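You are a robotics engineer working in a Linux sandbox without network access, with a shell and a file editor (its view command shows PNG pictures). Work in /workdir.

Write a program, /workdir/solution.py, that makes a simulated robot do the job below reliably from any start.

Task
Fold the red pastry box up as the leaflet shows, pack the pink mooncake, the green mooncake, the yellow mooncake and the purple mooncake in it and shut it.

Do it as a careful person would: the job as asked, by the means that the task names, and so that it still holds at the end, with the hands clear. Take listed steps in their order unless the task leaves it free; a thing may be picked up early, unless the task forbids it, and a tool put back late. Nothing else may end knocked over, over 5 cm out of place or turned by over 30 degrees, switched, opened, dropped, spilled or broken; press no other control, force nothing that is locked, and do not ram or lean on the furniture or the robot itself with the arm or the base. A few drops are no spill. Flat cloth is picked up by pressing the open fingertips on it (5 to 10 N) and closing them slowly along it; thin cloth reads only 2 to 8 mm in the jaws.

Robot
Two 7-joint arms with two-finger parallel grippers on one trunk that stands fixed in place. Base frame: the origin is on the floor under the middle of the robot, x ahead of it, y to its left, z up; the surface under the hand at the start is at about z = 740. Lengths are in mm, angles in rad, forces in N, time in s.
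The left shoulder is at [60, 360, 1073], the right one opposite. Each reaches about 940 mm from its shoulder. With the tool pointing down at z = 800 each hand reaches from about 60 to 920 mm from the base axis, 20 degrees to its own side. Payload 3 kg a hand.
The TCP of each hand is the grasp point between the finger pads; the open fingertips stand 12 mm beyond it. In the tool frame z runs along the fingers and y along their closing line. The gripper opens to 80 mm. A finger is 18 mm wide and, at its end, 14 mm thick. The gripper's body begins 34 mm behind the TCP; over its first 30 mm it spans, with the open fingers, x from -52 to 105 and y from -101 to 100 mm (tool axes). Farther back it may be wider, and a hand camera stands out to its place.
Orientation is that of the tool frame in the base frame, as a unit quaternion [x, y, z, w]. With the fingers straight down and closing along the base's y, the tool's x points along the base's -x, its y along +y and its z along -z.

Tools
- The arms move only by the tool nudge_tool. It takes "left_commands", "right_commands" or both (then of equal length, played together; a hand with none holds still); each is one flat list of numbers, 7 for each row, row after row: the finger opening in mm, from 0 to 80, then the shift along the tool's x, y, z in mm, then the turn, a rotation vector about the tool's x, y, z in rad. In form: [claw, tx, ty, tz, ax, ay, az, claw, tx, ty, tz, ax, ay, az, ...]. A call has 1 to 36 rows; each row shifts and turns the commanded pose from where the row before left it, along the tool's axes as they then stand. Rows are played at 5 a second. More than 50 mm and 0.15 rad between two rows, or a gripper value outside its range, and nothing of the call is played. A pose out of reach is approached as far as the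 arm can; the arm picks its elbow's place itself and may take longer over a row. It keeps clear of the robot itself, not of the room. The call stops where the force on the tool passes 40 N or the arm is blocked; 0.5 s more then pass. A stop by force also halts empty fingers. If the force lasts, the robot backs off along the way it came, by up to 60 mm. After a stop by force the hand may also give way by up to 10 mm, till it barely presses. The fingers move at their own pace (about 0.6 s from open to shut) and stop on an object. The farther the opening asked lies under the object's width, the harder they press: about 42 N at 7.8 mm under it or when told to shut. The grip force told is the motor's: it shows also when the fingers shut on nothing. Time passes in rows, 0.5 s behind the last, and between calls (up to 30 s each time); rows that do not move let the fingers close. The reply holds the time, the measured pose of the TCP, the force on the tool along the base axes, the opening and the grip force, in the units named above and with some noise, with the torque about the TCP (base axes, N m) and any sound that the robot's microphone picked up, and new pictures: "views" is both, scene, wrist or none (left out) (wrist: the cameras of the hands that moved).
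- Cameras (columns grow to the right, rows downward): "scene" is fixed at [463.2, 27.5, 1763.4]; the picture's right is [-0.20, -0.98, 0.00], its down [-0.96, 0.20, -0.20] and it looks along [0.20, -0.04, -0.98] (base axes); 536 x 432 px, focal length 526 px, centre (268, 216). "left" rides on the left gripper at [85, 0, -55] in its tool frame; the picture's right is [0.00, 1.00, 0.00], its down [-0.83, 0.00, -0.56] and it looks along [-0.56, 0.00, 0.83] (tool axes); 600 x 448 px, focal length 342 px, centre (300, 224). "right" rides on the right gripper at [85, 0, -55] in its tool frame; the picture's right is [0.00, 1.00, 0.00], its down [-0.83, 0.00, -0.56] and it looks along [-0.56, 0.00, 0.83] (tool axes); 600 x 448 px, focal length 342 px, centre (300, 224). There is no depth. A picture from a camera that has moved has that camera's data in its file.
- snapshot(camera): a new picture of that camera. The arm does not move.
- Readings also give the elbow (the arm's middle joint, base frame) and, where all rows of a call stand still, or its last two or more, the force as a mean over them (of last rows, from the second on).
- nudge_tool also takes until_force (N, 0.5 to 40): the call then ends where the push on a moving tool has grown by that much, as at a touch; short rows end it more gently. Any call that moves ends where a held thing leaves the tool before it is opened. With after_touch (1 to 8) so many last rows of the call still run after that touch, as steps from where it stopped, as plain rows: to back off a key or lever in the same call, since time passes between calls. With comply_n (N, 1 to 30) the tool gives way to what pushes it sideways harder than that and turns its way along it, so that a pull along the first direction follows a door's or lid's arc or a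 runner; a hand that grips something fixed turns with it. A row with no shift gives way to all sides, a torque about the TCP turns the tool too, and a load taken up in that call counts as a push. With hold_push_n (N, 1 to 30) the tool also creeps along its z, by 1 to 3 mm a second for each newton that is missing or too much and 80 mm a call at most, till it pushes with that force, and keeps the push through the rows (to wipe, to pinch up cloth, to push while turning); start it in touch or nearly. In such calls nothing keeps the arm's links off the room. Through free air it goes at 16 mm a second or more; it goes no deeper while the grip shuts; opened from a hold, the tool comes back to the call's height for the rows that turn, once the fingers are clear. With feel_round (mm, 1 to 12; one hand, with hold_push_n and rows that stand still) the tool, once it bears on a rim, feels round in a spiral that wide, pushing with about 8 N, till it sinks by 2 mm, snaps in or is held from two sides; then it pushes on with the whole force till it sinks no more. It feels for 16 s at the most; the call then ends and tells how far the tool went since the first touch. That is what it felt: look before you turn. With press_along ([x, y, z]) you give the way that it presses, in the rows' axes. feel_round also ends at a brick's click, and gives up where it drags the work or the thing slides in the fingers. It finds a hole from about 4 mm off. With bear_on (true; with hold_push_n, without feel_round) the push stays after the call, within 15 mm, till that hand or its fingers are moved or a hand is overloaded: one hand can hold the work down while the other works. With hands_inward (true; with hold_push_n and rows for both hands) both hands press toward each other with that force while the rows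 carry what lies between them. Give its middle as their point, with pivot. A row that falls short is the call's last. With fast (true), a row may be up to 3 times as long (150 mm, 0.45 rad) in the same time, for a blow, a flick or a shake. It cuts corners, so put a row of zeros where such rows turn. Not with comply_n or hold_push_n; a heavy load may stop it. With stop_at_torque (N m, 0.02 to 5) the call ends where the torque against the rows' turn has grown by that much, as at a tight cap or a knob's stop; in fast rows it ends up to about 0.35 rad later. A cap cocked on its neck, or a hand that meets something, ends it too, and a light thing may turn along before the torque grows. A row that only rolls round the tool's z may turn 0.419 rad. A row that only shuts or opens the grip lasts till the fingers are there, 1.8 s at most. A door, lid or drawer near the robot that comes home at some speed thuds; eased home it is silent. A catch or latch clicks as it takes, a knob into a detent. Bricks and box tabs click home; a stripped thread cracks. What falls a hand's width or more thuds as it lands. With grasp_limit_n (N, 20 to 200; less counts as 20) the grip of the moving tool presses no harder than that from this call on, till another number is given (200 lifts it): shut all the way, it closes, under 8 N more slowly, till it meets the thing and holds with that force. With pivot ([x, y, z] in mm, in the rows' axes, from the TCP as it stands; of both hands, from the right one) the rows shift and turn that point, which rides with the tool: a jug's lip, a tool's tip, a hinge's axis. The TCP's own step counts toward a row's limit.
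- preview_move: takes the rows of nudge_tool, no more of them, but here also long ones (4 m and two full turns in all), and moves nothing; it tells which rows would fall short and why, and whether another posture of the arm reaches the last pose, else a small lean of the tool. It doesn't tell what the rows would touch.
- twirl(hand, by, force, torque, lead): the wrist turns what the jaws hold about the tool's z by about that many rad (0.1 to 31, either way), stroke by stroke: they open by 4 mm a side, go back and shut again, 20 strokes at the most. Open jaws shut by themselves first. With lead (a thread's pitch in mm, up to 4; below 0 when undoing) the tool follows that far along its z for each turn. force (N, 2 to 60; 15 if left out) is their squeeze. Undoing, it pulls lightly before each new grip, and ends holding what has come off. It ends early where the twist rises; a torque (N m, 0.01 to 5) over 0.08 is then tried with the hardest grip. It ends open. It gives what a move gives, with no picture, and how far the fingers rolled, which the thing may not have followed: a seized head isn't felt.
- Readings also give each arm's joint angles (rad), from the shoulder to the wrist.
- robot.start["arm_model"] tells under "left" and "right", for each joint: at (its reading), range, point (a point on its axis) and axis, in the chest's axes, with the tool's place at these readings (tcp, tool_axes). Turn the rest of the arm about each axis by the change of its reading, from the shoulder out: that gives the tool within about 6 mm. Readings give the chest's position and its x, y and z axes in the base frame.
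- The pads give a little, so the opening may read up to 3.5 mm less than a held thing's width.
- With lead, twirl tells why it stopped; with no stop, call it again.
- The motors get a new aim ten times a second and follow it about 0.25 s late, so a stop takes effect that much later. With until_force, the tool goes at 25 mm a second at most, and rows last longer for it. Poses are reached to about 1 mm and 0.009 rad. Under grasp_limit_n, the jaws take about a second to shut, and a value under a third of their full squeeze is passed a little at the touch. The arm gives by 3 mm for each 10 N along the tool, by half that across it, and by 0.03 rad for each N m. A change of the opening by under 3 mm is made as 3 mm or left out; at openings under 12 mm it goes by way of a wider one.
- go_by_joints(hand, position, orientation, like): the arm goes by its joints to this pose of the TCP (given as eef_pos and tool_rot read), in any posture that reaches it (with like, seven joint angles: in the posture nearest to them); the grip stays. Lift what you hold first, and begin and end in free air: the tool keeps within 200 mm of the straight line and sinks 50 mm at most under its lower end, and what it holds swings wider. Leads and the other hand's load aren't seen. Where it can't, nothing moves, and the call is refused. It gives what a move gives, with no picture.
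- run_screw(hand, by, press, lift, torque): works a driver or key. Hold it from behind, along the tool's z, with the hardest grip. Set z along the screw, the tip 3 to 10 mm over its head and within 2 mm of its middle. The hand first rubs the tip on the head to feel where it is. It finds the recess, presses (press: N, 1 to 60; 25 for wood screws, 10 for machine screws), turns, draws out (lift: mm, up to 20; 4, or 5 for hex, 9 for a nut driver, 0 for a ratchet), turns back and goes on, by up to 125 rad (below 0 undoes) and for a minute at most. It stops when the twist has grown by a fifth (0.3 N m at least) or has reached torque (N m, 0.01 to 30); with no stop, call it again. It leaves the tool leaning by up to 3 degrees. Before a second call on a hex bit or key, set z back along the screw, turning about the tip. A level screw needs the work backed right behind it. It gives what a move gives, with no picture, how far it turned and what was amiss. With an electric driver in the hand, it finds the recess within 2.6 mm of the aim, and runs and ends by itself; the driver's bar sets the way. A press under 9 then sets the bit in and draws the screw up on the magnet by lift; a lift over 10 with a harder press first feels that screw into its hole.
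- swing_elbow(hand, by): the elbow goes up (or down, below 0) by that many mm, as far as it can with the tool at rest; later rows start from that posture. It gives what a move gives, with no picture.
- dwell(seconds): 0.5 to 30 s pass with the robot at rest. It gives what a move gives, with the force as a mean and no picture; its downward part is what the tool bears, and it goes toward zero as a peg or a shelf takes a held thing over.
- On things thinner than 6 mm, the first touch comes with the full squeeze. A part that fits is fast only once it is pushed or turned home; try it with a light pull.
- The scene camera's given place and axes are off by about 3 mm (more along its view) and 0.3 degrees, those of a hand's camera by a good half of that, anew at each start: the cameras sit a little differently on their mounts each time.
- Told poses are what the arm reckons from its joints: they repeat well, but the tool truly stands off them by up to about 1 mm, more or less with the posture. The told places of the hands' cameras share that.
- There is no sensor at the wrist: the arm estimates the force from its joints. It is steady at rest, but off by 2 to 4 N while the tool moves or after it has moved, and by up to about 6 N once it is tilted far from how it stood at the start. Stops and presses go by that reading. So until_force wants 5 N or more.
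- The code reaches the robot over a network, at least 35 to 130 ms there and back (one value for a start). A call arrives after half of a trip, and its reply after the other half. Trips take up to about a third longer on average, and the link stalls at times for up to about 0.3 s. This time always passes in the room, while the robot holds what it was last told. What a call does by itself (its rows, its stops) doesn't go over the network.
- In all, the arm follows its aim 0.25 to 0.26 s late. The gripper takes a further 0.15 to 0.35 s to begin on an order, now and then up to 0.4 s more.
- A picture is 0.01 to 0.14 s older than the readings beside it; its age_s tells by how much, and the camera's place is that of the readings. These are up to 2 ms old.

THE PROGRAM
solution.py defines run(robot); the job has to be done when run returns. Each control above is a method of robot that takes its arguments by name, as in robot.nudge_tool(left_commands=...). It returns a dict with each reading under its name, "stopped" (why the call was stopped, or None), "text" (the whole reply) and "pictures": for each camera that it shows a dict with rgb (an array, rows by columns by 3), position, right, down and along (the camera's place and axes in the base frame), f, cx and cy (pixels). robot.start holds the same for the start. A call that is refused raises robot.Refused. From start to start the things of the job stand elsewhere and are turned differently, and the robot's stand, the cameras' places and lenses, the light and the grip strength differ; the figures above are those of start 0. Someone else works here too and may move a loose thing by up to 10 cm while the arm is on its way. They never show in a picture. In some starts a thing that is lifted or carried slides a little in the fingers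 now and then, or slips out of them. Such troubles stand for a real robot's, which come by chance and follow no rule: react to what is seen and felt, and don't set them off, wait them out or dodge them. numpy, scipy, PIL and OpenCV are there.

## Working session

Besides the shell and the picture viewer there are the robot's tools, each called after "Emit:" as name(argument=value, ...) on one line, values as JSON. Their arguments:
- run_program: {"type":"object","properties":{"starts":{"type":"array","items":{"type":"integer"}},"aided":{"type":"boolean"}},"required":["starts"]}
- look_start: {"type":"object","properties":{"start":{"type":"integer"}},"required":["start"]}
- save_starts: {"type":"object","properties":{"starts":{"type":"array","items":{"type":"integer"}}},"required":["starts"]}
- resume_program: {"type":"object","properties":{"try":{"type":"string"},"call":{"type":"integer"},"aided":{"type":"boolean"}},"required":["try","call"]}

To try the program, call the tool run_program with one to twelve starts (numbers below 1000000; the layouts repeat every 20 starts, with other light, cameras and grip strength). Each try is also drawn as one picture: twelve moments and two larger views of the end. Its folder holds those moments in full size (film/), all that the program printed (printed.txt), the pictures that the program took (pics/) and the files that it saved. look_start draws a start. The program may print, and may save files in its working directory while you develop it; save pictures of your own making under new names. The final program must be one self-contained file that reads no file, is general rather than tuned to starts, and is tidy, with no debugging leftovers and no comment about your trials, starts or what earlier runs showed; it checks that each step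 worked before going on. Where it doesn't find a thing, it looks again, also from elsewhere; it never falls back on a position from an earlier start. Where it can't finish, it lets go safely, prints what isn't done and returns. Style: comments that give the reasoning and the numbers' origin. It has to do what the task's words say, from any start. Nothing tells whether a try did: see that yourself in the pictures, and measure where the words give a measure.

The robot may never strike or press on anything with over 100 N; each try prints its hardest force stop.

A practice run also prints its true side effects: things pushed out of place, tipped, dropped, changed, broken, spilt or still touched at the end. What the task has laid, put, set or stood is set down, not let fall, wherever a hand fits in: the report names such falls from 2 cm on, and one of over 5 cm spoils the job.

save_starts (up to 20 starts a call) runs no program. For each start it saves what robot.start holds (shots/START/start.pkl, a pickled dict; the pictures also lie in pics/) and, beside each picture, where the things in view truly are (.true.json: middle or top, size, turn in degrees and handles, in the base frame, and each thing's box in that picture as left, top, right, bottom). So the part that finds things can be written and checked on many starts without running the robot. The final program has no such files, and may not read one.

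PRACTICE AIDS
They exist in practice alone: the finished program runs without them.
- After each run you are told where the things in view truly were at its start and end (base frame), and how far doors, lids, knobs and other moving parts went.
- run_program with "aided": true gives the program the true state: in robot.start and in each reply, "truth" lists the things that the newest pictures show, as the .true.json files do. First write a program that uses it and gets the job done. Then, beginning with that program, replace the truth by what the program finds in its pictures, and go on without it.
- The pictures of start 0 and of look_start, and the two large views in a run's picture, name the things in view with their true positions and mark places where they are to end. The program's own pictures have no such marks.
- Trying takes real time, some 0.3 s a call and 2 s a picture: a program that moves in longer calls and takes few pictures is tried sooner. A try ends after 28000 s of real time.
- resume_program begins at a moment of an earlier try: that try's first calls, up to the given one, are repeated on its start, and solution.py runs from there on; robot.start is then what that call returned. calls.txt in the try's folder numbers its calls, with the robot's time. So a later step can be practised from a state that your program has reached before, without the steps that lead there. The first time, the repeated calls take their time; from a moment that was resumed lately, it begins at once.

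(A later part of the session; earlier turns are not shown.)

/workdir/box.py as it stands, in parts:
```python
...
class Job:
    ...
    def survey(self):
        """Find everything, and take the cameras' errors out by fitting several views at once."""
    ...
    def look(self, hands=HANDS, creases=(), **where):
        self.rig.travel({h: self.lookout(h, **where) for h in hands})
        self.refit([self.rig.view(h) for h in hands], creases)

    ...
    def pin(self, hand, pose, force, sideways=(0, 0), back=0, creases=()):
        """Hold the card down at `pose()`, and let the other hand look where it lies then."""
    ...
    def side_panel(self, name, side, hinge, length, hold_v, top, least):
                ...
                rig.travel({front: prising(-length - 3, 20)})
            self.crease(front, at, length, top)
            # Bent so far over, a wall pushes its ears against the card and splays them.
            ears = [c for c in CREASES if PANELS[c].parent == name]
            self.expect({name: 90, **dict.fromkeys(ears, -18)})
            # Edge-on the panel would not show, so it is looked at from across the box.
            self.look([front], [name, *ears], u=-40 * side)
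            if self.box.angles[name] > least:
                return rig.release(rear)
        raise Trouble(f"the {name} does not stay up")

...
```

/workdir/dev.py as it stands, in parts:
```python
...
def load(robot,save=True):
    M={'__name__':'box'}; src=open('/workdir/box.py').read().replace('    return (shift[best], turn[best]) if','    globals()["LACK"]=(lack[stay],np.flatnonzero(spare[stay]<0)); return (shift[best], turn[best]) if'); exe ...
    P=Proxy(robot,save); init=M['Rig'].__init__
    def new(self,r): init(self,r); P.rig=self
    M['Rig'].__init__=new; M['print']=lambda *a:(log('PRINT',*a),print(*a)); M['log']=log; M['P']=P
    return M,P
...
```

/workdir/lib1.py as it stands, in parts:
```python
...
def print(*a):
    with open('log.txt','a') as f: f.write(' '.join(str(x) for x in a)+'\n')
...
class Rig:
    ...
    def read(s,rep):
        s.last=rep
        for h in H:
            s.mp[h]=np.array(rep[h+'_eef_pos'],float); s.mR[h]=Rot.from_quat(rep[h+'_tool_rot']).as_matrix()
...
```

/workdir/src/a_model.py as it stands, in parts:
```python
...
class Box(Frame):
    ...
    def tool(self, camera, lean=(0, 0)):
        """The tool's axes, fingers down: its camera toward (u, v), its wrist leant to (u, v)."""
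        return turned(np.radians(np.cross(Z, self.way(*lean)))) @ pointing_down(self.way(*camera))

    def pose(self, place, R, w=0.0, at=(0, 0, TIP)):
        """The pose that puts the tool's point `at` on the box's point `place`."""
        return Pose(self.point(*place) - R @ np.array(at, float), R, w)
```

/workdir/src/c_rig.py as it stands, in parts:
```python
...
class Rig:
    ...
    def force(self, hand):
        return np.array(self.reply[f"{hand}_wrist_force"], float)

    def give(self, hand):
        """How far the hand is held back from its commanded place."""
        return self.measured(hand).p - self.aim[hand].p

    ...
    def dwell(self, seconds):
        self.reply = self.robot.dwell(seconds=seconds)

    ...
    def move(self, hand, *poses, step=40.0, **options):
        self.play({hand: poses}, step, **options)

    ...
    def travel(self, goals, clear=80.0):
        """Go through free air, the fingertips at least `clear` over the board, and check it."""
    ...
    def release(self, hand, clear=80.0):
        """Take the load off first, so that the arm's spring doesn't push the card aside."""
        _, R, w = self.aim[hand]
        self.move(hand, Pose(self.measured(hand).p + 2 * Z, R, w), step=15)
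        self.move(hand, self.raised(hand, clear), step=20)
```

Emit:
run_program(starts=[9,0,5], aided=true)

```text
start 9: the program ran to its end; ended at 440 s after 213 calls; force stops 1, the hardest at 43 N; side effects: none; picture: runs/061_start9/film.png
truly, at the start (base frame, mm): red pastry box middle [562.0, 203.0, 750.0], turned -179.0 degrees; pink mooncake middle [457.0, 459.0, 760.0], turned 132.0 degrees; red pastry box inside top [562.0, 201.0, 752.0], turned -179.0 degrees; green mooncake middle [543.0, -248.0, 760.0], turned -122.0 degrees; yellow mooncake middle [664.0, 446.0, 760.0], turned -27.0 degrees; purple mooncake middle [618.0, -170.0, 760.0], turned -161.0 degrees; red pastry box right lid wing middle [471.0, -12.0, 750.0], turned to 0.0 degrees (shut 90.0, open 0.0); red pastry box lid middle [564.0, -8.0, 750.0], turned to 0.0 degrees (shut 90.0, open 0.0); red pastry box lid flap middle [565.0, -106.0, 750.0], turned to 0.0 degrees (shut 90.0, open 0.0); red pastry box right back ear middle [460.0, 95.0, 750.0], turned to 0.0 degrees (shut 90.0, open 0.0); red pastry box right front ear middle [458.0, 310.0, 750.0], turned to -0.0 degrees (shut 90.0, open 0.0); red pastry box back wall middle [563.0, 95.0, 750.0], turned to -0.0 degrees (shut 90.0, open 0.0); red pastry box left lid wing middle [656.0, -11.0, 750.0], turned to 0.0 degrees (shut 90.0, open 0.0); maple pastry board middle [563.0, 109.0, 744.0], turned -89.0 degrees; red pastry box wall top middle [560.0, 341.0, 750.0], turned to -0.0 degrees (shut 90.0, open 0.0); red pastry box right side middle [459.0, 202.0, 750.0], turned to -0.0 degrees (shut 90.0, open 0.0)
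truly, at the end (base frame, mm): red pastry box middle [554.0, 204.0, 750.0], turned 180.0 degrees; pink mooncake middle [458.0, 459.0, 760.0], turned 132.0 degrees; red pastry box inside top [554.0, 202.0, 752.0], turned 180.0 degrees; green mooncake middle [543.0, -248.0, 760.0], turned -122.0 degrees; yellow mooncake middle [665.0, 446.0, 760.0], turned -27.0 degrees; red pastry box left back ear middle [603.0, 119.0, 778.0], turned to 77.1 degrees (shut 90.0, open 0.0); red pastry box wall top middle [554.0, 318.0, 795.0], turned to 51.8 degrees (shut 90.0, open 0.0); red pastry box left side middle [632.0, 204.0, 777.0], turned to 88.6 degrees (shut 90.0, open 0.0); red pastry box inner wall middle [554.0, 293.0, 809.0], turned to 54.2 degrees (shut 90.0, open 0.0); red pastry box front wall middle [554.0, 302.0, 771.0], turned to 51.1 degrees (shut 90.0, open 0.0); maple pastry board middle [563.0, 109.0, 744.0], turned -89.0 degrees; red pastry box back wall middle [554.0, 96.0, 750.0], turned to -0.0 degrees (shut 90.0, open 0.0); red pastry box right front ear middle [507.0, 284.0, 777.0], turned to 86.9 degrees (shut 90.0, open 0.0); red pastry box left front ear middle [602.0, 284.0, 778.0], turned to 86.2 degrees (shut 90.0, open 0.0); red pastry box right back ear middle [507.0, 122.0, 777.0], turned to 82.5 degrees (shut 90.0, open 0.0); red pastry box right side middle [478.0, 204.0, 777.0], turned to 89.5 degrees (shut 90.0, open 0.0)
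truly, parts that move: red pastry box right lid wing turns from 90 (shut) to 0 (open) degrees: 0 at the start, 0 to 0.1 on the way, 0.1 at the end; red pastry box lid turns from 90 (shut) to 0 (open) degrees: 0 at the start, 0 to 6.8 on the way, 0 at the end; red pastry box lid flap turns from 90 (shut) to 0 (open) degrees: 0 at the start, 0 to 0.1 on the way, 0.1 at the end; red pastry box right back ear turns from 90 (shut) to 0 (open) degrees: 0 at the start, -52.1 to 145.1 on the way, 82.5 at the end; red pastry box right front ear turns from 90 (shut) to 0 (open) degrees: -0 at the start, -51.8 to 143.5 on the way, 86.9 at the end; red pastry box back wall turns from 90 (shut) to 0 (open) degrees: -0 at the start, -3.5 to 1.9 on the way, -0 at the end; red pastry box left lid wing turns from 90 (shut) to 0 (open) degrees: 0 at the start, 0 to 0.1 on the way, 0.1 at the end; red pastry box wall top turns from 90 (shut) to 0 (open) degrees: -0 at the start, -0 to 97.8 on the way, 51.8 at the end
the front wall: stopped in row 2 (left hand): the force on the tool passed its limit at 43 N (the readings are from after the stop); the commanded pose is now the measured one
the front wall: the box is not to be seen
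the front wall: the card's edge is not where it was seen
the front wall: the card's edge is not where it was seen

start 0: the program ran to its end; ended at 418 s after 198 calls; force stops 1, the hardest at 40 N; side effects: none; picture: runs/061_start0/film.png
truly, at the start (base frame, mm): red pastry box middle [637.0, -46.0, 750.0], turned -17.0 degrees; pink mooncake middle [537.0, 374.0, 760.0], turned -48.0 degrees; red pastry box inside top [637.0, -44.0, 752.0], turned -17.0 degrees; green mooncake middle [658.0, -292.0, 760.0], turned 19.0 degrees; yellow mooncake middle [760.0, 357.0, 760.0], turned -165.0 degrees; purple mooncake middle [766.0, -270.0, 760.0], turned 64.0 degrees; red pastry box inner wall middle [588.0, -206.0, 750.0], turned to 0.0 degrees (shut 90.0, open 0.0); red pastry box wall top middle [597.0, -178.0, 750.0], turned to -0.0 degrees (shut 90.0, open 0.0); red pastry box front wall middle [605.0, -149.0, 750.0], turned to -0.0 degrees (shut 90.0, open 0.0); red pastry box left lid wing middle [610.0, 187.0, 750.0], turned to 0.0 degrees (shut 90.0, open 0.0); red pastry box right front ear middle [704.0, -178.0, 750.0], turned to -0.0 degrees (shut 90.0, open 0.0); red pastry box lid flap middle [726.0, 251.0, 750.0], turned to 0.0 degrees (shut 90.0, open 0.0); red pastry box left front ear middle [507.0, -119.0, 750.0], turned to -0.0 degrees (shut 90.0, open 0.0); red pastry box lid middle [698.0, 157.0, 750.0], turned to 0.0 degrees (shut 90.0, open 0.0); red pastry box left back ear middle [569.0, 87.0, 750.0], turned to 0.0 degrees (shut 90.0, open 0.0); red pastry box right side middle [736.0, -75.0, 750.0], turned to -0.0 degrees (shut 90.0, open 0.0)
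truly, at the end (base frame, mm): red pastry box middle [641.0, 4.0, 750.0], turned -16.0 degrees; pink mooncake middle [538.0, 374.0, 760.0], turned -48.0 degrees; red pastry box inside top [641.0, 6.0, 752.0], turned -16.0 degrees; green mooncake middle [658.0, -292.0, 760.0], turned 19.0 degrees; yellow mooncake middle [761.0, 358.0, 760.0], turned -165.0 degrees; purple mooncake middle [767.0, -270.0, 760.0], turned 64.0 degrees; red pastry box right side middle [716.0, -18.0, 777.0], turned to 86.8 degrees (shut 90.0, open 0.0); red pastry box right back ear middle [711.0, 69.0, 779.0], turned to 81.3 degrees (shut 90.0, open 0.0); red pastry box wall top middle [608.0, -107.0, 794.0], turned to 51.4 degrees (shut 90.0, open 0.0); red pastry box inner wall middle [615.0, -84.0, 809.0], turned to 53.1 degrees (shut 90.0, open 0.0); maple pastry board middle [653.0, 8.0, 744.0], turned -88.0 degrees; red pastry box front wall middle [613.0, -91.0, 771.0], turned to 49.5 degrees (shut 90.0, open 0.0); red pastry box right front ear middle [665.0, -88.0, 779.0], turned to 84.5 degrees (shut 90.0, open 0.0); red pastry box back wall middle [671.0, 108.0, 750.0], turned to -0.0 degrees (shut 90.0, open 0.0); red pastry box left back ear middle [618.0, 96.0, 777.0], turned to 81.9 degrees (shut 90.0, open 0.0); red pastry box left front ear middle [573.0, -60.0, 777.0], turned to 86.4 degrees (shut 90.0, open 0.0)
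truly, parts that move: red pastry box inner wall turns from 90 (shut) to 0 (open) degrees: 0 at the start, 0 to 110.8 on the way, 53.1 at the end; red pastry box wall top turns from 90 (shut) to 0 (open) degrees: -0 at the start, -0.1 to 97.3 on the way, 51.4 at the end; red pastry box front wall turns from 90 (shut) to 0 (open) degrees: -0 at the start, -1.1 to 90.6 on the way, 49.5 at the end; red pastry box left lid wing turns from 90 (shut) to 0 (open) degrees: 0 at the start, 0 to 0.1 on the way, 0.1 at the end; red pastry box right front ear turns from 90 (shut) to 0 (open) degrees: -0 at the start, -9.4 to 143.5 on the way, 84.5 at the end; red pastry box lid flap turns from 90 (shut) to 0 (open) degrees: 0 at the start, 0 to 0 on the way, 0 at the end; red pastry box left front ear turns from 90 (shut) to 0 (open) degrees: -0 at the start, -46.8 to 142.9 on the way, 86.4 at the end; red pastry box lid turns from 90 (shut) to 0 (open) degrees: 0 at the start, 0 to 0.6 on the way, 0 at the end
the front wall: stopped in row 2 (right hand): the force on the tool passed its limit at 40 N (the readings are from after the stop); the commanded pose is now the measured one
the front wall: the card's edge is not where it was seen
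the front wall: the card's edge is not where it was seen
the front wall: the card's edge is not where it was seen

start 5: the program ran to its end; ended at 949 s after 518 calls; force stops 0; side effects: none; picture: runs/061_start5/film.png
truly, at the start (base frame, mm): red pastry box middle [562.0, 80.0, 750.0], turned -179.0 degrees; pink mooncake middle [520.0, 307.0, 760.0], turned -91.0 degrees; red pastry box inside top [562.0, 79.0, 752.0], turned -179.0 degrees; green mooncake middle [597.0, -290.0, 760.0], turned 36.0 degrees; yellow mooncake middle [818.0, 183.0, 751.0], turned -34.0 degrees; purple mooncake middle [698.0, -333.0, 760.0], turned 116.0 degrees; red pastry box inner wall middle [558.0, 248.0, 750.0], turned to 0.0 degrees (shut 90.0, open 0.0); red pastry box lid flap middle [568.0, -229.0, 750.0], turned to 0.0 degrees (shut 90.0, open 0.0); red pastry box wall top middle [559.0, 218.0, 750.0], turned to -0.0 degrees (shut 90.0, open 0.0); red pastry box front wall middle [559.0, 188.0, 750.0], turned to -0.0 degrees (shut 90.0, open 0.0); red pastry box right lid wing middle [474.0, -136.0, 750.0], turned to 0.0 degrees (shut 90.0, open 0.0); red pastry box right front ear middle [456.0, 186.0, 750.0], turned to -0.0 degrees (shut 90.0, open 0.0); red pastry box lid middle [566.0, -131.0, 750.0], turned to 0.0 degrees (shut 90.0, open 0.0); red pastry box left front ear middle [662.0, 190.0, 750.0], turned to -0.0 degrees (shut 90.0, open 0.0); red pastry box left lid wing middle [659.0, -132.0, 750.0], turned to 0.0 degrees (shut 90.0, open 0.0); red pastry box right side middle [459.0, 78.0, 750.0], turned to -0.0 degrees (shut 90.0, open 0.0)
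truly, at the end (base frame, mm): red pastry box middle [545.0, 65.0, 750.0], turned -179.0 degrees; pink mooncake middle [572.0, 90.0, 763.0], turned -84.0 degrees; red pastry box inside top [545.0, 63.0, 752.0], turned -179.0 degrees; green mooncake middle [571.0, 37.0, 763.0], turned 33.0 degrees; yellow mooncake middle [519.0, 89.0, 763.0], turned -17.0 degrees; purple mooncake middle [520.0, 37.0, 763.0], turned 112.0 degrees; red pastry box lid flap middle [546.0, 10.0, 949.0], turned to 47.4 degrees (shut 90.0, open 0.0); red pastry box wall top middle [543.0, 143.0, 804.0], turned to 89.3 degrees (shut 90.0, open 0.0); red pastry box right lid wing middle [474.0, -11.0, 864.0], turned to 90.7 degrees (shut 90.0, open 0.0); red pastry box lid middle [547.0, -30.0, 866.0], turned to 54.2 degrees (shut 90.0, open 0.0); red pastry box front wall middle [543.0, 147.0, 777.0], turned to 89.5 degrees (shut 90.0, open 0.0); red pastry box inner wall middle [543.0, 139.0, 777.0], turned to 89.9 degrees (shut 90.0, open 0.0); red pastry box right side middle [469.0, 63.0, 777.0], turned to 90.9 degrees (shut 90.0, open 0.0); red pastry box left lid wing middle [617.0, -8.0, 864.0], turned to 92.6 degrees (shut 90.0, open 0.0); red pastry box right back ear middle [500.0, -15.0, 777.0], turned to 89.3 degrees (shut 90.0, open 0.0); red pastry box left side middle [621.0, 66.0, 777.0], turned to 91.4 degrees (shut 90.0, open 0.0)
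truly, parts that move: red pastry box inner wall turns from 90 (shut) to 0 (open) degrees: 0 at the start, -1.5 to 109.8 on the way, 89.9 at the end; red pastry box lid flap turns from 90 (shut) to 0 (open) degrees: 0 at the start, -0.1 to 129.9 on the way, 47.4 at the end; red pastry box wall top turns from 90 (shut) to 0 (open) degrees: -0 at the start, -0.1 to 97.6 on the way, 89.3 at the end; red pastry box front wall turns from 90 (shut) to 0 (open) degrees: -0 at the start, -0.4 to 90.7 on the way, 89.5 at the end; red pastry box right lid wing turns from 90 (shut) to 0 (open) degrees: 0 at the start, 0 to 165.3 on the way, 90.7 at the end; red pastry box right front ear turns from 90 (shut) to 0 (open) degrees: -0 at the start, -46.8 to 142.8 on the way, 89.6 at the end; red pastry box lid turns from 90 (shut) to 0 (open) degrees: 0 at the start, -4.9 to 89.6 on the way, 54.2 at the end; red pastry box left front ear turns from 90 (shut) to 0 (open) degrees: -0 at the start, -9.9 to 142.2 on the way, 89.6 at the end
the front wall: the front wall's tabs did not take
the front wall: the card's edge is not where it was seen
shutting the box: the lid does not stay shut
shutting the box: the box is not to be seen
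shutting the box: the lid's end was not felt
shutting the box: the box is not to be seen
```

```bash
cd /workdir && cat > st <<'E'
#!/bin/bash
# st run step [lines]: the log of one step
d=$(ls -d /workdir/runs/$1* | tail -1); echo $d
awk -v s="STEP $2 " 'index($0,"STEP ")==1{p=(index($0,s)==1)} p' $d/log.txt | grep -v "t0 \(left\|right\|scene\) | $" | sed 's/; the commanded pose.*| /| /; s/stopped in row.*STOP/STOP/' | cut -c1-${W:-150} | tail -n +${F:-1} | head -${3:-200}
E
chmod +x st; ./st 061_start9 5 32; ./st 061_start0 5 32;  ./st 061_start5 5 60
```

```text
/workdir/runs/061_start9
STEP 5 the front wall call 139
140 travel<overview:606 t310 l e-2,1,0 F1,0,1 r e1,1,1 F1,-1,0 | 
FIT moved 0.7 err -0.1,-0.3,0.3 
PLAN None lack 0.0 []
143 travel<front_wall:606 t315 l e0,0,0 F0,1,1 r e0,0,0 F-1,-2,1 | 
144 front_wall:1055 t317 r e0,1,0 F0,-4,0 w2.8/43.5 | lBE=80
145 front_wall:1056 t318 r e1,1,5 F0,-3,9 w2.8/44.0 | 
FIT moved 0.8 err -0.5,-0.8,-0.1 
147 travel<feel_edge:606 t323 l e-1,0,0 F1,1,2 (r e1,1,5 F-1,-3,8 | 
148 feel_edge<front_wall:911 t324 l e0,0,1 F1,1,4 (r e1,1,5 F-1,-2,8 | 
149 feel_edge<front_wall:919 t326 l e-1,2,0 F-1,7,3 (r e1,0,5 F-1,-5,9 | 
150 feel_edge<front_wall:919 t327 l e-1,3,0 F-2,7,2 (r e2,-2,5 F0,-7,8 | box=553,204,750,180,t0
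151 feel_edge<front_wall:919 t328 l e-1,3,0 F-2,8,1 (r e3,-2,5 F-1,-7,9 | 
152 front_wall:1060 t336 l e-1,0,0 F2,4,3 (r e3,-2,5 F-1,-5,10 | IW=11 WT=27 FW=55 rFE=85 lFE=87
153 front_wall:1064 t339 l e-1,0,0 F2,5,3 (r e2,-1,5 F-2,-8,12 | WT=71 FW=91 rFE=96 lFE=94 rS=86 lS=90
154 front_wall:1066 t341 l e0,-1,0 F2,0,4 w40.0/0.7 (r e2,0,5 F-1,-4,10 | IW=47 WT=98 rFE=92 lFE=90 rS=90
155 front_wall:1067 t345 l e0,-1,2 F0,1,8 w9.0/44.4 (r e3,-1,4 F0,-5,8 | IW=110 WT=70 rFE=90
156 front_wall:1069 t346 r e2,-1,1 F0,-5,1 w2.8/44.0 | 
157 front_wall:1070 t347 r e0,0,0 F-1,-3,0 | 
158 front_wall:1071 t348 r e0,1,0 F-2,-1,0 | 
159 front_wall:1076 t349 l e0,-2,6 F-3,-1,16 w9.0/44.2 | 
160 front_wall:1076 t350 l e0,-2,9 F-6,0,23 w9.0/43.8 | 
161 front_wall:1076 t351 l e0,-2,12 F-9,0,30 w9.2/44.1 | 
162 front_wall:1076 t352 l e0,-2,15 F-11,1,37 w9.2/44.3 | box=555,204,750,180,t0
163 front_wall:1076 t353 l e0,-2,17 F0,-1,3 w9.2/44.0 stops so far=1, the hardest at 43 N stopped in row 2 (left hand)=the force on the tool passed it
PRINT the front wall: stopped in row 2 (left hand): the force on the tool passed its limit at 43 N (the readings are from after the stop); the command
164 let_go:1386 t354 l e0,0,-1 F0,1,1 stops so far=1, the hardest at 43 N | 
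165 let_go:1387 t357 l e-1,0,-1 F2,0,0 stops so far=1, the hardest at 43 N | 
166 let_go:1386 t358 r e0,0,0 F-2,-2,-1 stops so far=1, the hardest at 43 N | 
167 let_go:1387 t359 r e0,0,-1 F0,-2,-2 stops so far=1, the hardest at 43 N | 
168 travel<overview:606 t363 l e-1,-1,-1 F1,0,0 r e1,0,0 F1,-2,1 stops so far=1, the hardest at 43 N | 
FIT moved 3.0 err -1.0,-0.5,0.3 
/workdir/runs/061_start0
STEP 5 the front wall call 118
119 travel<overview:606 t264 l e0,-2,0 F0,1,-1 r e1,0,0 F-1,1,2 | 
FIT moved 1.2 err -0.3,-0.9,-0.0 
PLAN None lack 0.0 []
122 travel<front_wall:606 t270 l e0,1,-1 F-2,-1,-2 r e1,0,0 F0,-1,1 | 
123 front_wall:1055 t272 l e0,0,1 F-4,1,-3 w2.8/42.0 | rS=90
124 front_wall:1056 t273 l e0,-1,6 F-6,2,7 w2.8/41.9 | 
FIT moved 1.2 err -0.8,-0.5,-0.1 
126 travel<feel_edge:606 t278 (l e1,-1,6 F-5,0,8 r e0,0,-1 F-1,1,1 | 
127 feel_edge<front_wall:911 t279 (l e1,-1,6 F-4,0,8 r e1,0,2 F-1,2,4 | 
128 feel_edge<front_wall:919 t281 (l e1,0,6 F-4,1,8 r e0,-1,0 F-3,-5,3 | 
129 feel_edge<front_wall:919 t282 (l e2,1,6 F0,2,9 r e-1,-2,0 F-4,-7,2 | box=621,-44,750,344,t0
130 feel_edge<front_wall:919 t283 (l e2,1,6 F0,4,8 r e-1,-3,0 F-5,-8,4 | 
131 front_wall:1060 t291 (l e2,2,5 F1,3,9 r e0,0,1 F0,-1,3 | IW=9 WT=22 FW=57 rFE=88 lFE=84 box=621,-42,750,344,t0
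132 front_wall:1064 t295 (l e2,2,5 F1,3,9 r e0,0,1 F0,-3,4 | WT=72 FW=91 rFE=94 lFE=98
133 front_wall:1066 t297 (l e2,1,5 F-1,2,10 r e1,2,2 F0,1,3 w40.2/0.8 | IW=48 WT=97 rFE=92 lFE=91 lS=90 box=621,-44,750,344,t0
134 front_wall:1067 t300 (l e2,1,5 F0,2,9 r e1,2,2 F-2,1,6 w9.0/42.0 | IW=111 WT=69 rFE=90
135 front_wall:1069 t301 l e2,1,1 F2,1,0 w2.8/41.6 | 
136 front_wall:1070 t302 l e0,-1,1 F-1,1,-1 | 
137 front_wall:1071 t304 l e-1,-1,0 F-3,0,-1 | 
138 front_wall:1076 t306 r e1,2,7 F-5,1,18 w9.0/41.8 | 
139 front_wall:1076 t307 r e2,2,10 F-5,0,25 w9.0/42.4 | 
140 front_wall:1076 t308 r e2,2,13 F-8,-1,30 w9.0/42.2 | 
141 front_wall:1076 t309 r e2,2,16 F-10,-3,38 w9.2/41.4 | 
142 front_wall:1076 t310 r e3,2,18 F-2,1,6 w9.0/42.1 stops so far=1, the hardest at 40 N stopped in row 2 (right hand)=the force on the tool passed it
PRINT the front wall: stopped in row 2 (right hand): the force on the tool passed its limit at 40 N (the readings are from after the stop); the comman
143 let_go:1386 t311 l e0,-1,0 F-2,1,-2 stops so far=1, the hardest at 40 N | 
144 let_go:1387 t312 l e-1,-1,-1 F-2,0,-1 stops so far=1, the hardest at 40 N | 
145 let_go:1386 t314 r e0,1,-1 F-1,1,3 stops so far=1, the hardest at 40 N | WT=70
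146 let_go:1387 t316 r e0,1,-1 F0,2,2 stops so far=1, the hardest at 40 N | 
147 travel<overview:606 t321 l e-1,0,0 F0,1,1 r e1,1,-2 F0,1,1 stops so far=1, the hardest at 40 N | 
FIT moved 4.7 err 0.0,-1.2,-0.3 
/workdir/runs/061_start5
STEP 5 the front wall call 107
108 travel<overview:606 t242 l e-1,1,-1 F1,2,1 r e0,0,0 F3,0,-2 | 
FIT moved 0.6 err 1.3,0.9,0.1 
PLAN None lack 0.0 []
111 travel<front_wall:606 t248 l e0,0,0 F-2,3,0 r e-1,0,0 F2,1,0 | 
112 front_wall:1055 t249 r e0,-1,0 F3,1,0 w2.9/23.1 | lS=90
113 front_wall:1056 t250 r e1,-1,5 F0,0,10 w2.9/23.4 | 
FIT moved 0.7 err 0.5,0.2,0.2 
115 travel<feel_edge:606 t255 l e0,2,0 F1,1,2 (r e1,-1,5 F1,1,8 | 
116 feel_edge<front_wall:911 t257 l e0,0,2 F1,0,5 (r e1,-1,5 F2,1,8 | 
117 feel_edge<front_wall:919 t259 l e-1,2,1 F0,7,1 (r e1,-1,5 F2,0,9 | 
118 feel_edge<front_wall:919 t260 l e0,3,0 F-4,10,2 (r e2,-2,5 F2,-3,9 | box=567,79,750,182,t0
119 feel_edge<front_wall:919 t261 l e-1,4,0 F-3,10,2 (r e3,-4,5 F3,-5,9 | box=568,77,750,182,t0
120 feel_edge<front_wall:919 t262 l e-1,4,0 F-2,10,1 (r e3,-4,5 F3,-6,9 | 
121 front_wall:1060 t270 l e0,1,1 F0,3,0 (r e2,-1,5 F4,-1,7 | WT=5 box=568,80,750,181,t0
122 front_wall:1064 t273 l e0,0,2 F-1,1,2 (r e2,-1,5 F4,-1,8 | 
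123 front_wall:1066 t275 l e0,1,2 F0,0,2 (r e2,-1,5 F3,0,8 | 
124 front_wall:1067 t279 l e0,0,2 F0,0,1 (r e2,-1,5 F4,0,7 | 
125 front_wall:1069 t280 r e1,-1,1 F4,1,0 w2.9/22.7 | 
126 front_wall:1070 t281 r e0,-1,-1 F2,2,-2 | lS=87
127 front_wall:1071 t282 r e1,-1,0 F5,1,0 | 
128 front_wall:1076 t284 l e0,0,2 F1,-1,1 | 
129 front_wall:1076 t284 l e1,0,1 F-1,0,2 | 
130 front_wall:1076 t286 l e1,0,2 F1,2,2 | 
131 front_wall:1076 t286 l e1,0,3 F-1,1,8 | 
132 front_wall:1076 t288 l e1,0,5 F-3,2,12 | 
133 front_wall:1080 t291 l e0,0,2 F-1,0,0 | 
134 front_wall:1076 t293 l e0,0,2 F-1,-1,1 | 
135 front_wall:1076 t294 l e1,1,1 F0,0,1 | 
136 front_wall:1076 t295 l e1,0,2 F2,1,2 | 
137 front_wall:1076 t296 l e1,1,4 F-1,2,6 | 
138 front_wall:1076 t297 l e1,1,5 F-3,3,11 | 
139 front_wall:1080 t300 l e0,0,1 F-1,2,-2 | 
140 front_wall:1076 t302 l e0,0,2 F0,2,1 | 
141 front_wall:1076 t303 l e0,0,2 F1,1,2 | 
142 front_wall:1076 t304 l e0,0,1 F0,0,2 | 
143 front_wall:1076 t305 l e0,1,4 F-2,1,7 | 
144 front_wall:1076 t306 l e0,1,5 F-4,2,12 | 
145 front_wall:1080 t310 l e0,0,2 F-1,0,1 | 
146 front_wall:1076 t311 l e0,0,1 F1,2,3 | 
147 front_wall:1076 t312 l e0,0,0 F0,0,2 | 
148 front_wall:1076 t313 l e0,0,1 F-1,1,2 | 
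149 front_wall:1076 t314 l e0,0,3 F-3,3,6 | 
150 front_wall:1076 t315 l e1,0,5 F-5,4,11 | 
151 front_wall:1080 t319 l e0,0,1 F0,1,1 | 
152 front_wall:1084 t321 l e0,0,2 F1,0,2 | 
153 front_wall:1085 t322 l e1,0,4 F-4,3,11 | 
154 front_wall:1086 t324 l e0,1,1 F1,0,0 | 
155 travel<look:606 t328 l e0,1,1 F1,0,1 r e1,-1,0 F4,-2,1 | 
FIT moved 0.7 err 0.4,0.7,0.2 front wall 3(1)
PRINT the front wall: the front wall's tabs did not take
158 let_go:1386 t330 l e0,1,0 F0,0,1 | 
159 let_go:1387 t330 l e0,1,0 F0,0,1 | 
160 let_go:1386 t332 r e0,-1,0 F4,-2,1 | 
161 let_go:1387 t333 r e0,-1,0 F4,-2,1 | 
162 travel<overview:606 t337 l e0,0,-1 F0,0,1 r e-1,-1,0 F3,-1,0 | 
FIT moved 0.1 err 0.3,0.9,0.4 
PLAN None lack 0.0 []
165 travel<front_wall:606 t343 l e1,0,-1 F-1,0,0 r e1,-2,-1 F2,0,-3 | 
166 front_wall:1055 t344 r e0,-1,1 F2,0,-1 w2.9/22.6 | lS=90 box=566,81,751,181,t0
```

```bash
cd /workdir && F=16 ./st 057_start3 5 16; F=62 ./st 061_start5 5 40; grep -n "def front" -A34 job.py | sed -n 1,48p
```

```text
/workdir/runs/057_start3
135 front_wall:1060 t287 l e1,1,0 F-1,3,1 w9.2/21.4 (r e1,0,5 F4,-2,9 | IW=110 WT=70
136 front_wall:1062 t288 r e1,-1,1 F5,0,2 w3.0/20.8 | rFE=90
137 front_wall:1063 t289 r e-1,0,1 F3,-2,2 | 
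138 front_wall:1064 t291 r e-1,1,1 F0,-1,1 | 
139 front_wall:1069 t292 l e1,-2,5 F-5,0,14 w9.2/20.7 | 
140 front_wall:1069 t293 l e1,-2,8 F-7,1,19 w9.2/20.8 | IW=106 WT=75
141 front_wall:1069 t294 l e1,-2,9 F-9,1,23 w9.5/21.0 heard=click, click | IW=100 WT=80
142 front_wall:1077 t296 l e1,-2,2 F-2,-1,7 | IW=97 WT=82
143 front_wall:1078 t298 l e1,-2,11 F-9,-1,25 | IW=89 WT=90
144 front_wall:1079 t299 l e1,-1,-2 F0,1,-2 | 
145 travel<look:601 t303 l e1,-2,-2 F0,0,-1 r e0,1,1 F1,0,2 | 
FIT moved 4.4 err -0.4,-0.2,0.0 front wall 89(90)
/workdir/runs/061_start5
FIT moved 0.5 err 0.3,-0.0,0.1 
169 travel<feel_edge:606 t350 l e-1,1,0 F0,1,2 (r e0,-1,6 F1,0,8 | 
170 feel_edge<front_wall:911 t352 l e0,0,2 F0,1,6 (r e0,-1,6 F2,1,8 | 
171 feel_edge<front_wall:919 t354 l e0,2,1 F-2,5,1 (r e0,-1,6 F2,0,8 | 
172 feel_edge<front_wall:919 t355 l e0,3,1 F-1,10,2 (r e1,-3,5 F2,-4,8 | box=567,78,750,181,t0
173 feel_edge<front_wall:919 t356 l e-1,3,0 F-2,9,2 (r e2,-4,6 F2,-5,8 | box=568,76,750,182,t0
174 feel_edge<front_wall:919 t357 l e-1,4,0 F-2,12,-1 (r e2,-5,6 F2,-6,8 | 
PRINT the front wall: the card's edge is not where it was seen
175 let_go:1386 t358 l e0,1,1 F0,4,-1 (r e2,-5,6 F2,-6,8 | 
176 let_go:1387 t361 l e0,1,1 F1,0,0 (r e1,-3,6 F3,-3,8 | WT=8 FW=3 box=568,78,750,181,t0
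177 let_go:1386 t362 r e-1,-1,0 F2,0,-2 | lS=87
178 let_go:1387 t364 r e-1,-2,0 F3,3,-2 | 
179 travel<overview:606 t368 l e0,0,2 F-1,0,0 r e-1,-1,-1 F2,-1,0 | 
FIT moved 2.2 err 0.4,0.5,0.3 
PLAN None lack 0.0 []
182 travel<front_wall:606 t374 l e0,1,-2 F0,1,0 r e0,0,1 F2,3,-1 | 
183 front_wall:1055 t376 r e-1,-1,0 F2,3,0 w2.9/23.2 | lS=90 box=566,78,751,181,t0
184 front_wall:1056 t377 r e0,-1,5 F0,2,10 w2.9/22.9 | 
FIT moved 1.0 err 0.4,0.5,0.4 
186 travel<feel_edge:606 t382 l e0,1,1 F-2,0,1 (r e0,-1,5 F1,3,9 | 
187 feel_edge<front_wall:911 t383 l e0,1,2 F-1,2,7 (r e0,-1,5 F1,3,9 | 
188 feel_edge<front_wall:919 t385 l e0,1,0 F0,4,1 (r e0,-1,5 F1,3,9 | 
189 feel_edge<front_wall:919 t387 l e0,2,0 F1,7,2 (r e1,-2,5 F2,0,8 | box=567,76,750,181,t0
190 feel_edge<front_wall:919 t388 l e0,3,0 F0,9,3 (r e1,-3,5 F2,-1,8 | 
191 feel_edge<front_wall:919 t389 l e0,4,0 F-1,11,3 (r e2,-3,5 F3,-2,8 | IW=2 box=568,74,750,182,t0
192 front_wall:1060 t396 l e0,0,-1 F1,2,1 (r e1,-2,5 F2,1,8 | IW=8 WT=17 FW=64 rFE=86 lFE=88 box=568,76,750,181,t0
193 front_wall:1064 t400 l e0,0,0 F0,5,4 (r e1,-2,5 F4,1,8 | IW=10 WT=74 FW=91 rFE=98 lFE=94
194 front_wall:1066 t402 l e0,-1,0 F1,-1,5 w40.3/1.3 (r e1,-2,5 F2,1,8 | IW=50 WT=98 rFE=91 lFE=90 rS=90
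195 front_wall:1067 t405 l e1,0,1 F0,-3,4 w9.1/23.2 (r e2,-2,4 F2,1,8 | IW=110 WT=70
196 front_wall:1069 t406 r e1,-2,0 F5,2,0 w2.9/23.4 | 
197 front_wall:1070 t407 r e0,-1,0 F3,1,-1 | 
198 front_wall:1071 t409 r e0,-2,0 F2,0,-2 | 
199 front_wall:1076 t410 l e1,0,6 F-6,0,16 w9.4/22.6 | 
200 front_wall:1076 t411 l e1,0,9 F-8,1,22 w9.4/23.1 | 
201 front_wall:1076 t412 l e1,-1,10 F-8,0,26 w9.4/23.5 heard=click, click | IW=100 WT=80
202 front_wall:1084 t414 l e0,0,2 F-1,1,8 | IW=96 WT=84 box=570,77,751,181,t0
203 front_wall:1085 t416 l e0,-1,11 F-8,2,27 | IW=90 WT=89
204 front_wall:1086 t417 l e0,0,-1 F1,0,1 | 
205 travel<look:606 t421 l e0,-1,-1 F0,1,0 r e-1,-1,-1 F4,1,0 | 
FIT moved 3.8 err 0.9,0.5,0.2 front wall 90(90)
82:def front(g,sd=-1):
83-    g.snap(); b=tbox(g); F,L=b.F,b.L
84-    Rh=b.R((0,1),(0,40))
85-    R=b.R((sd,0)) if 0 else b.R((-1,0)); sg=np.sign(R[:,1]@b.v)
86-    C=lambda v,z,w=0: b.pose((0,v,z),R,w,at=(0,sg*(w/2+13.5),12))
87-    Hd=lambda u,z: b.pose((u,62,z),Rh,0,at=(9,0,12))
88-    g.go(F,*way(g,F,C(-200,70))); g.go(L,*way(g,L,Hd(78,80)))
89-    hold(g,L,Hd(77,54),22,-5*b.u); g.snap(L,'held')
90-    d,z=edge(g,F,C,-192,4)
91-    A=lambda x: C(d-81.5-(106-x/30)*cos(x),z+(106-x/30)*sin(x))
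92-    for a0 in (0,24,48):
93-        g.go(F,*[A(x) for x in np.arange(a0+2,a0+25,2)],tag='prise'); g.snap(F)
94-    g.go(F,C(-102,84),step=8,tag='raise'); g.snap(F)
95-    g.go(F,C(-82,83,40),C(-82,83,40),C(-82,83,40),tag='open'); g.snap(F)
96-    g.go(F,C(-66,77,40),step=8,tag='over'); g.snap(F)
97-    g.go(F,C(-56,68,40),C(-37.5,61,40),step=8,tag='flat'); g.snap(F)
98-    g.go(F,C(-37.5,42,40),step=6,tag='down'); g.snap(F)
99-    g.go(F,C(-37.5,25,40),step=6,tag='down'); g.snap(F)
100-    g.go(F,*[C(-45.5,25,24)]*3,tag='close'); g.snap(F)
101-    g.go(F,*[b.pose((0,-78,25),R,4)]*4,tag='close'); g.snap(F)
102-    g.go(F,*[b.pose((0,-78,25),R,24)]*4,b.pose((0,-78,90),R,24),tag='open'); g.snap(F); g.snap()
103-def wings(g,top=170):
104-    g.snap(); b=tbox(g); F,L=b.F,b.L
105-    Rh=b.R((0,1),(0,25))
106-    g.go(L,*way(g,L,b.pose((0,313,90),Rh,80)),tag='above')
107-    hold(g,L,b.pose((0,313,3),Rh,80),28,-4*b.u)
108-    P=pusher(b,(-72,193),(1,0),(0,-1))
109-    g.go(F,*way(g,F,P(-50,80)),tag='above')
110-    flap(g,F,P,43,top,3); g.snap(F)
111-    flap(g,F,pusher(b,(72,193),(-1,0),(0,-1)),43,top,3,lean=-6); g.snap(F); g.snap()
112-    release(g,L,80)
113-
114-def lidflap(g,top=182,wait=4):
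115-    g.snap(); b=tbox(g); F,L=b.F,b.L; h=L; l=43.4
116-    Rh=b.R((0,-1))
--
139:def fronthold(g,b,n=22):
140-    Rh=b.R((0,-1),(0,-45)); F=b.F
141-    Hd=lambda z: b.pose((0,-79,z),Rh,60,at=(9,0,12))
142-    g.go(F,up(g,F,100)); g.go(F,*way(g,F,Hd(100)),tag='above')
143-    hold(g,F,Hd(56),n)
144-def backwall(g,b,top=56):
145-    h=b.L
146-    def W(a,w,dz=0):
147-        r=123+min(a/10,1); d=27
148-        return b.pose((-70,81.5+r*cos(a)-d*sin(a),1.5+r*sin(a)+d*cos(a)+dz),b.R((0,1),(0,-.6*a)),w,at=(0,0,3))
149-    g.go(h,*way(g,h,W(0,24,55)),W(0,24),step=25,tag='wing')
150-    g.go(h,W(0,0),tag='pinch')
```

```bash
cd /workdir && cat > solution.py <<'E'
import sys; sys.path.insert(0,'/workdir')
import dev,numpy as np
def run(robot):
    M,P=dev.load(robot,False); Job=M['Job']; job=Job(P); job.survey(); rig=job.rig; Z=M['Z']; Pose=M['Pose']; oe=M['outer_edge']
    holding=lambda: job.box.pose((0,165,3),job.box.tool((0,1),(0,25)),80)
    rear,front=job.box.rear,job.box.front
    job.pin(rear,holding,28,(-4,0))
    def variant(kind,lean):
        def at(s,z):
            b=job.box
            if kind=='outer': R=b.tool((0,-1),(-lean,0)); return b.pose((-76.5+s,20,z),R,0,oe(b,R,0,(1,0)))
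            if kind=='side': R=b.tool((-1,0),(-lean,0)); return b.pose((-76.5+s,-30,z),R,0,(-9,0,12))
            if kind=='pad': R=b.tool((0,-1),(-lean,0)); return b.pose((-76.5+s,20,z),R,70,(0,-35*np.sign(R[:,1]@b.u),12))
        return at
    key='rS'
    for kind,lean in (('outer',0),('outer',-6),('outer',2),('side',0),('side',3),('pad',3),('pad',5)):
        at=variant(kind,lean); o=[]
        for push in (1.5,3,4.5):
            try:
                job.look([front])
                rig.travel({front:at(-59,8)})
                for z in (-1.5,-3.5,-0):
                    rig.move(front,at(-59,z if z else -5),step=1.7)
                    if rig.give(front)[2]>.5: break
                z+=rig.give(front)[2]-.1
                rig.move(front,at(-50,z),step=1.5); hb=-rig.give(front)@job.box.u; e=-50-hb
                rig.move(front,at(e+push,z),step=1.5); F=-rig.force(front)@job.box.u
                rig.move(front,*[at(e+push+h*h/106,z+h) for h in (2.5,5,7.5,9)]); a=P.T[key]['now']; rig.dwell(2); b=P.T[key]['now']
                o.append('z%.1f e%.1f F%.0f %.1f>%.1f |'%(z,e+53,F,a,b))
                rig.move(front,at(-62,10),at(-62,30))
            except M['Trouble'] as t: o.append(str(t)[:30])
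        print(kind,lean,*o)
E
```

```text
(no output)
```

Emit:
run_program(starts=[5], aided=true)

```text
start 5: the program ran to its end; ended at 369 s after 195 calls; force stops 2, the hardest at 45 N; side effects: pastry box right dust is still touched; picture: runs/062_start5/film.png
truly, at the start (base frame, mm): red pastry box middle [562.0, 80.0, 750.0], turned -179.0 degrees; pink mooncake middle [520.0, 307.0, 760.0], turned -91.0 degrees; red pastry box inside top [562.0, 79.0, 752.0], turned -179.0 degrees; green mooncake middle [597.0, -290.0, 760.0], turned 36.0 degrees; yellow mooncake middle [818.0, 183.0, 751.0], turned -34.0 degrees; purple mooncake middle [698.0, -333.0, 760.0], turned 116.0 degrees; red pastry box inner wall middle [558.0, 248.0, 750.0], turned to 0.0 degrees (shut 90.0, open 0.0); red pastry box lid flap middle [568.0, -229.0, 750.0], turned to 0.0 degrees (shut 90.0, open 0.0); red pastry box wall top middle [559.0, 218.0, 750.0], turned to -0.0 degrees (shut 90.0, open 0.0); red pastry box front wall middle [559.0, 188.0, 750.0], turned to -0.0 degrees (shut 90.0, open 0.0); red pastry box right lid wing middle [474.0, -136.0, 750.0], turned to 0.0 degrees (shut 90.0, open 0.0); red pastry box right front ear middle [456.0, 186.0, 750.0], turned to -0.0 degrees (shut 90.0, open 0.0); red pastry box lid middle [566.0, -131.0, 750.0], turned to 0.0 degrees (shut 90.0, open 0.0); red pastry box left front ear middle [662.0, 190.0, 750.0], turned to -0.0 degrees (shut 90.0, open 0.0); red pastry box left lid wing middle [659.0, -132.0, 750.0], turned to 0.0 degrees (shut 90.0, open 0.0); red pastry box right side middle [459.0, 78.0, 750.0], turned to -0.0 degrees (shut 90.0, open 0.0)
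truly, at the end (base frame, mm): red pastry box middle [631.0, 72.0, 750.0], turned 172.0 degrees; pink mooncake middle [522.0, 306.0, 760.0], turned -91.0 degrees; red pastry box inside top [631.0, 70.0, 752.0], turned 172.0 degrees; yellow mooncake middle [818.0, 183.0, 751.0], turned -34.0 degrees; purple mooncake middle [698.0, -333.0, 760.0], turned 116.0 degrees; red pastry box right side middle [529.0, 86.0, 750.0], turned to 0.0 degrees (shut 90.0, open 0.0); red pastry box lid middle [602.0, -138.0, 750.0], turned to 0.0 degrees (shut 90.0, open 0.0); red pastry box right lid wing middle [510.0, -128.0, 750.0], turned to 0.0 degrees (shut 90.0, open 0.0); red pastry box back wall middle [616.0, -36.0, 750.0], turned to -0.0 degrees (shut 90.0, open 0.0); maple pastry board middle [565.0, -14.0, 744.0], turned -89.0 degrees; red pastry box right back ear middle [514.0, -21.0, 751.0], turned to 0.2 degrees (shut 90.0, open 0.0); red pastry box right front ear middle [544.0, 192.0, 750.0], turned to 0.0 degrees (shut 90.0, open 0.0); red pastry box left lid wing middle [693.0, -154.0, 751.0], turned to 0.1 degrees (shut 90.0, open 0.0); red pastry box left back ear middle [718.0, -49.0, 751.0], turned to 0.3 degrees (shut 90.0, open 0.0); red pastry box front wall middle [646.0, 179.0, 751.0], turned to 0.1 degrees (shut 90.0, open 0.0); red pastry box wall top middle [650.0, 208.0, 751.0], turned to -0.1 degrees (shut 90.0, open 0.0)
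truly, parts that move: red pastry box inner wall turns from 90 (shut) to 0 (open) degrees: 0 at the start, 0 to 0 on the way, 0 at the end; red pastry box lid flap turns from 90 (shut) to 0 (open) degrees: 0 at the start, 0 to 0 on the way, 0 at the end; red pastry box wall top turns from 90 (shut) to 0 (open) degrees: -0 at the start, -0.1 to -0 on the way, -0.1 at the end; red pastry box front wall turns from 90 (shut) to 0 (open) degrees: -0 at the start, -0 to 0.1 on the way, 0.1 at the end; red pastry box right lid wing turns from 90 (shut) to 0 (open) degrees: 0 at the start, 0 to 0.1 on the way, 0 at the end; red pastry box right front ear turns from 90 (shut) to 0 (open) degrees: -0 at the start, -0.1 to 0.1 on the way, 0 at the end; red pastry box lid turns from 90 (shut) to 0 (open) degrees: 0 at the start, 0 to 3 on the way, 0 at the end; red pastry box left front ear turns from 90 (shut) to 0 (open) degrees: -0 at the start, -0 to -0 on the way, -0 at the end
outer 0 z0.3 e1.3 F6 4.8>4.8 | z0.3 e0.5 F8 5.1>5.1 | z0.5 e0.3 F13 5.8>5.8 |
outer -6 z0.5 e0.3 F6 5.2>5.2 | z0.2 e0.7 F9 6.6>6.6 | z0.3 e0.7 F15 7.1>7.1 |
outer 2 z1.3 e-0.4 F4 3.6>3.6 | z1.4 e-0.1 F9 4.9>4.9 | z0.9 e0.2 F14 4.1>4.2 |
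side 0 z0.3 e-0.1 F7 1.0>1.0 | stopped in row 5 (left hand):  z0.4 e3.8 F2 0.3>0.3 |
side 3 z1.1 e2.8 F0 0.4>0.4 | stopped in row 6 (left hand):  z1.3 e2.7 F5 0.2>0.2 |
pad 3 z0.7 e2.7 F0 0.1>0.1 | z0.6 e3.0 F1 -0.0>-0.0 | z0.7 e3.9 F3 0.1>0.1 |
pad 5 z1.1 e2.8 F2 0.1>0.1 | z1.2 e3.3 F2 -0.0>-0.0 | z1.1 e3.4 F0 0.0>0.0 |
```

```bash
cd /workdir && python3 - <<'E'
s=open('solution.py').read()
s=s.replace("(('outer',0),('outer',-6),('outer',2),('side',0),('side',3),('pad',3),('pad',5))","(('outer',0),('outer',-4),('outer',-8),('outer',-12),('outer',-17),('outer',-24))").replace("for push in (1.5,3,4.5)","for push in (0.5,1.2,2.5,4)")
s=s.replace("o.append('z%.1f e%.1f F%.0f %.1f>%.1f |'%(z,e+53,F,a,b))","o.append('z%.1f e%.1f F%.0f %.1f dz%.1f |'%(z,e+53,F,b,rig.give(front)[2]))")
s+="    rig.release(rear)\n"
open('solution.py','w').write(s)
E
```

```text
(no output)
```

Emit:
run_program(starts=[5], aided=true)

```text
start 5: the program ran to its end; ended at 420 s after 233 calls; force stops 0; side effects: none; picture: runs/063_start5/film.png
truly, at the start (base frame, mm): red pastry box middle [562.0, 80.0, 750.0], turned -179.0 degrees; pink mooncake middle [520.0, 307.0, 760.0], turned -91.0 degrees; red pastry box inside top [562.0, 79.0, 752.0], turned -179.0 degrees; green mooncake middle [597.0, -290.0, 760.0], turned 36.0 degrees; yellow mooncake middle [818.0, 183.0, 751.0], turned -34.0 degrees; purple mooncake middle [698.0, -333.0, 760.0], turned 116.0 degrees; red pastry box inner wall middle [558.0, 248.0, 750.0], turned to 0.0 degrees (shut 90.0, open 0.0); red pastry box lid flap middle [568.0, -229.0, 750.0], turned to 0.0 degrees (shut 90.0, open 0.0); red pastry box wall top middle [559.0, 218.0, 750.0], turned to -0.0 degrees (shut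 90.0, open 0.0); red pastry box front wall middle [559.0, 188.0, 750.0], turned to -0.0 degrees (shut 90.0, open 0.0); red pastry box right lid wing middle [474.0, -136.0, 750.0], turned to 0.0 degrees (shut 90.0, open 0.0); red pastry box right front ear middle [456.0, 186.0, 750.0], turned to -0.0 degrees (shut 90.0, open 0.0); red pastry box lid middle [566.0, -131.0, 750.0], turned to 0.0 degrees (shut 90.0, open 0.0); red pastry box left front ear middle [662.0, 190.0, 750.0], turned to -0.0 degrees (shut 90.0, open 0.0); red pastry box left lid wing middle [659.0, -132.0, 750.0], turned to 0.0 degrees (shut 90.0, open 0.0); red pastry box right side middle [459.0, 78.0, 750.0], turned to -0.0 degrees (shut 90.0, open 0.0)
truly, at the end (base frame, mm): red pastry box middle [567.0, 80.0, 751.0], turned 179.0 degrees; pink mooncake middle [520.0, 307.0, 760.0], turned -91.0 degrees; red pastry box inside top [567.0, 78.0, 752.0], turned 179.0 degrees; yellow mooncake middle [818.0, 183.0, 751.0], turned -34.0 degrees; purple mooncake middle [697.0, -333.0, 760.0], turned 116.0 degrees; red pastry box right side middle [464.0, 81.0, 751.0], turned to 0.5 degrees (shut 90.0, open 0.0); red pastry box lid middle [565.0, -131.0, 750.0], turned to 0.0 degrees (shut 90.0, open 0.0); red pastry box right back ear middle [463.0, -27.0, 751.0], turned to 0.0 degrees (shut 90.0, open 0.0); red pastry box back wall middle [566.0, -28.0, 751.0], turned to -0.0 degrees (shut 90.0, open 0.0); maple pastry board middle [564.0, -13.0, 744.0], turned -89.0 degrees; red pastry box right lid wing middle [473.0, -134.0, 751.0], turned to 0.1 degrees (shut 90.0, open 0.0); red pastry box left lid wing middle [658.0, -136.0, 751.0], turned to 0.1 degrees (shut 90.0, open 0.0); red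 pastry box right front ear middle [465.0, 188.0, 751.0], turned to -0.2 degrees (shut 90.0, open 0.0); red pastry box left back ear middle [669.0, -29.0, 751.0], turned to 0.2 degrees (shut 90.0, open 0.0); red pastry box front wall middle [568.0, 188.0, 751.0], turned to 0.0 degrees (shut 90.0, open 0.0); red pastry box wall top middle [568.0, 218.0, 751.0], turned to -0.2 degrees (shut 90.0, open 0.0)
truly, parts that move: red pastry box inner wall turns from 90 (shut) to 0 (open) degrees: 0 at the start, 0 to 0 on the way, 0 at the end; red pastry box lid flap turns from 90 (shut) to 0 (open) degrees: 0 at the start, 0 to 0 on the way, 0 at the end; red pastry box wall top turns from 90 (shut) to 0 (open) degrees: -0 at the start, -0.2 to -0 on the way, -0.2 at the end; red pastry box front wall turns from 90 (shut) to 0 (open) degrees: -0 at the start, -0 to -0 on the way, 0 at the end; red pastry box right lid wing turns from 90 (shut) to 0 (open) degrees: 0 at the start, 0 to 0.1 on the way, 0.1 at the end; red pastry box right front ear turns from 90 (shut) to 0 (open) degrees: -0 at the start, -0.2 to 0.1 on the way, -0.2 at the end; red pastry box lid turns from 90 (shut) to 0 (open) degrees: 0 at the start, 0 to 3.2 on the way, 0 at the end; red pastry box left front ear turns from 90 (shut) to 0 (open) degrees: -0 at the start, -0 to -0 on the way, -0 at the end
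outer 0 z0.4 e0.5 F3 3.6 dz0.0 | z0.3 e1.1 F5 5.2 dz-1.2 | z0.3 e0.3 F7 5.5 dz-1.0 | z0.2 e0.1 F11 5.6 dz-2.1 |
outer -4 z0.2 e0.0 F4 3.9 dz-0.9 | z0.1 e0.3 F5 4.7 dz-1.0 | z0.2 e-0.1 F10 5.4 dz-1.5 | z0.4 e0.0 F11 6.9 dz-1.7 |
outer -8 z0.1 e0.2 F3 2.6 dz-0.9 | z0.2 e0.3 F4 3.3 dz-1.1 | z0.1 e0.5 F9 6.4 dz-2.0 | z0.0 e0.2 F10 7.1 dz-1.9 |
outer -12 z0.4 e0.3 F3 2.6 dz-0.2 | z0.3 e0.1 F4 3.6 dz-0.7 | z0.1 e0.1 F8 4.9 dz-0.7 | z0.3 e-0.2 F13 5.6 dz-2.3 |
outer -17 z0.2 e-0.2 F7 3.6 dz-1.5 | z0.3 e0.0 F4 3.3 dz-1.0 | z0.3 e-0.3 F12 4.7 dz-1.6 | z0.3 e0.0 F10 5.4 dz-0.8 |
outer -24 z0.2 e-0.8 F3 1.3 dz-0.1 | z0.1 e-1.1 F9 2.9 dz-1.4 | z0.3 e-0.2 F9 4.8 dz-0.2 | z0.0 e-0.6 F13 5.5 dz-2.1 |
```

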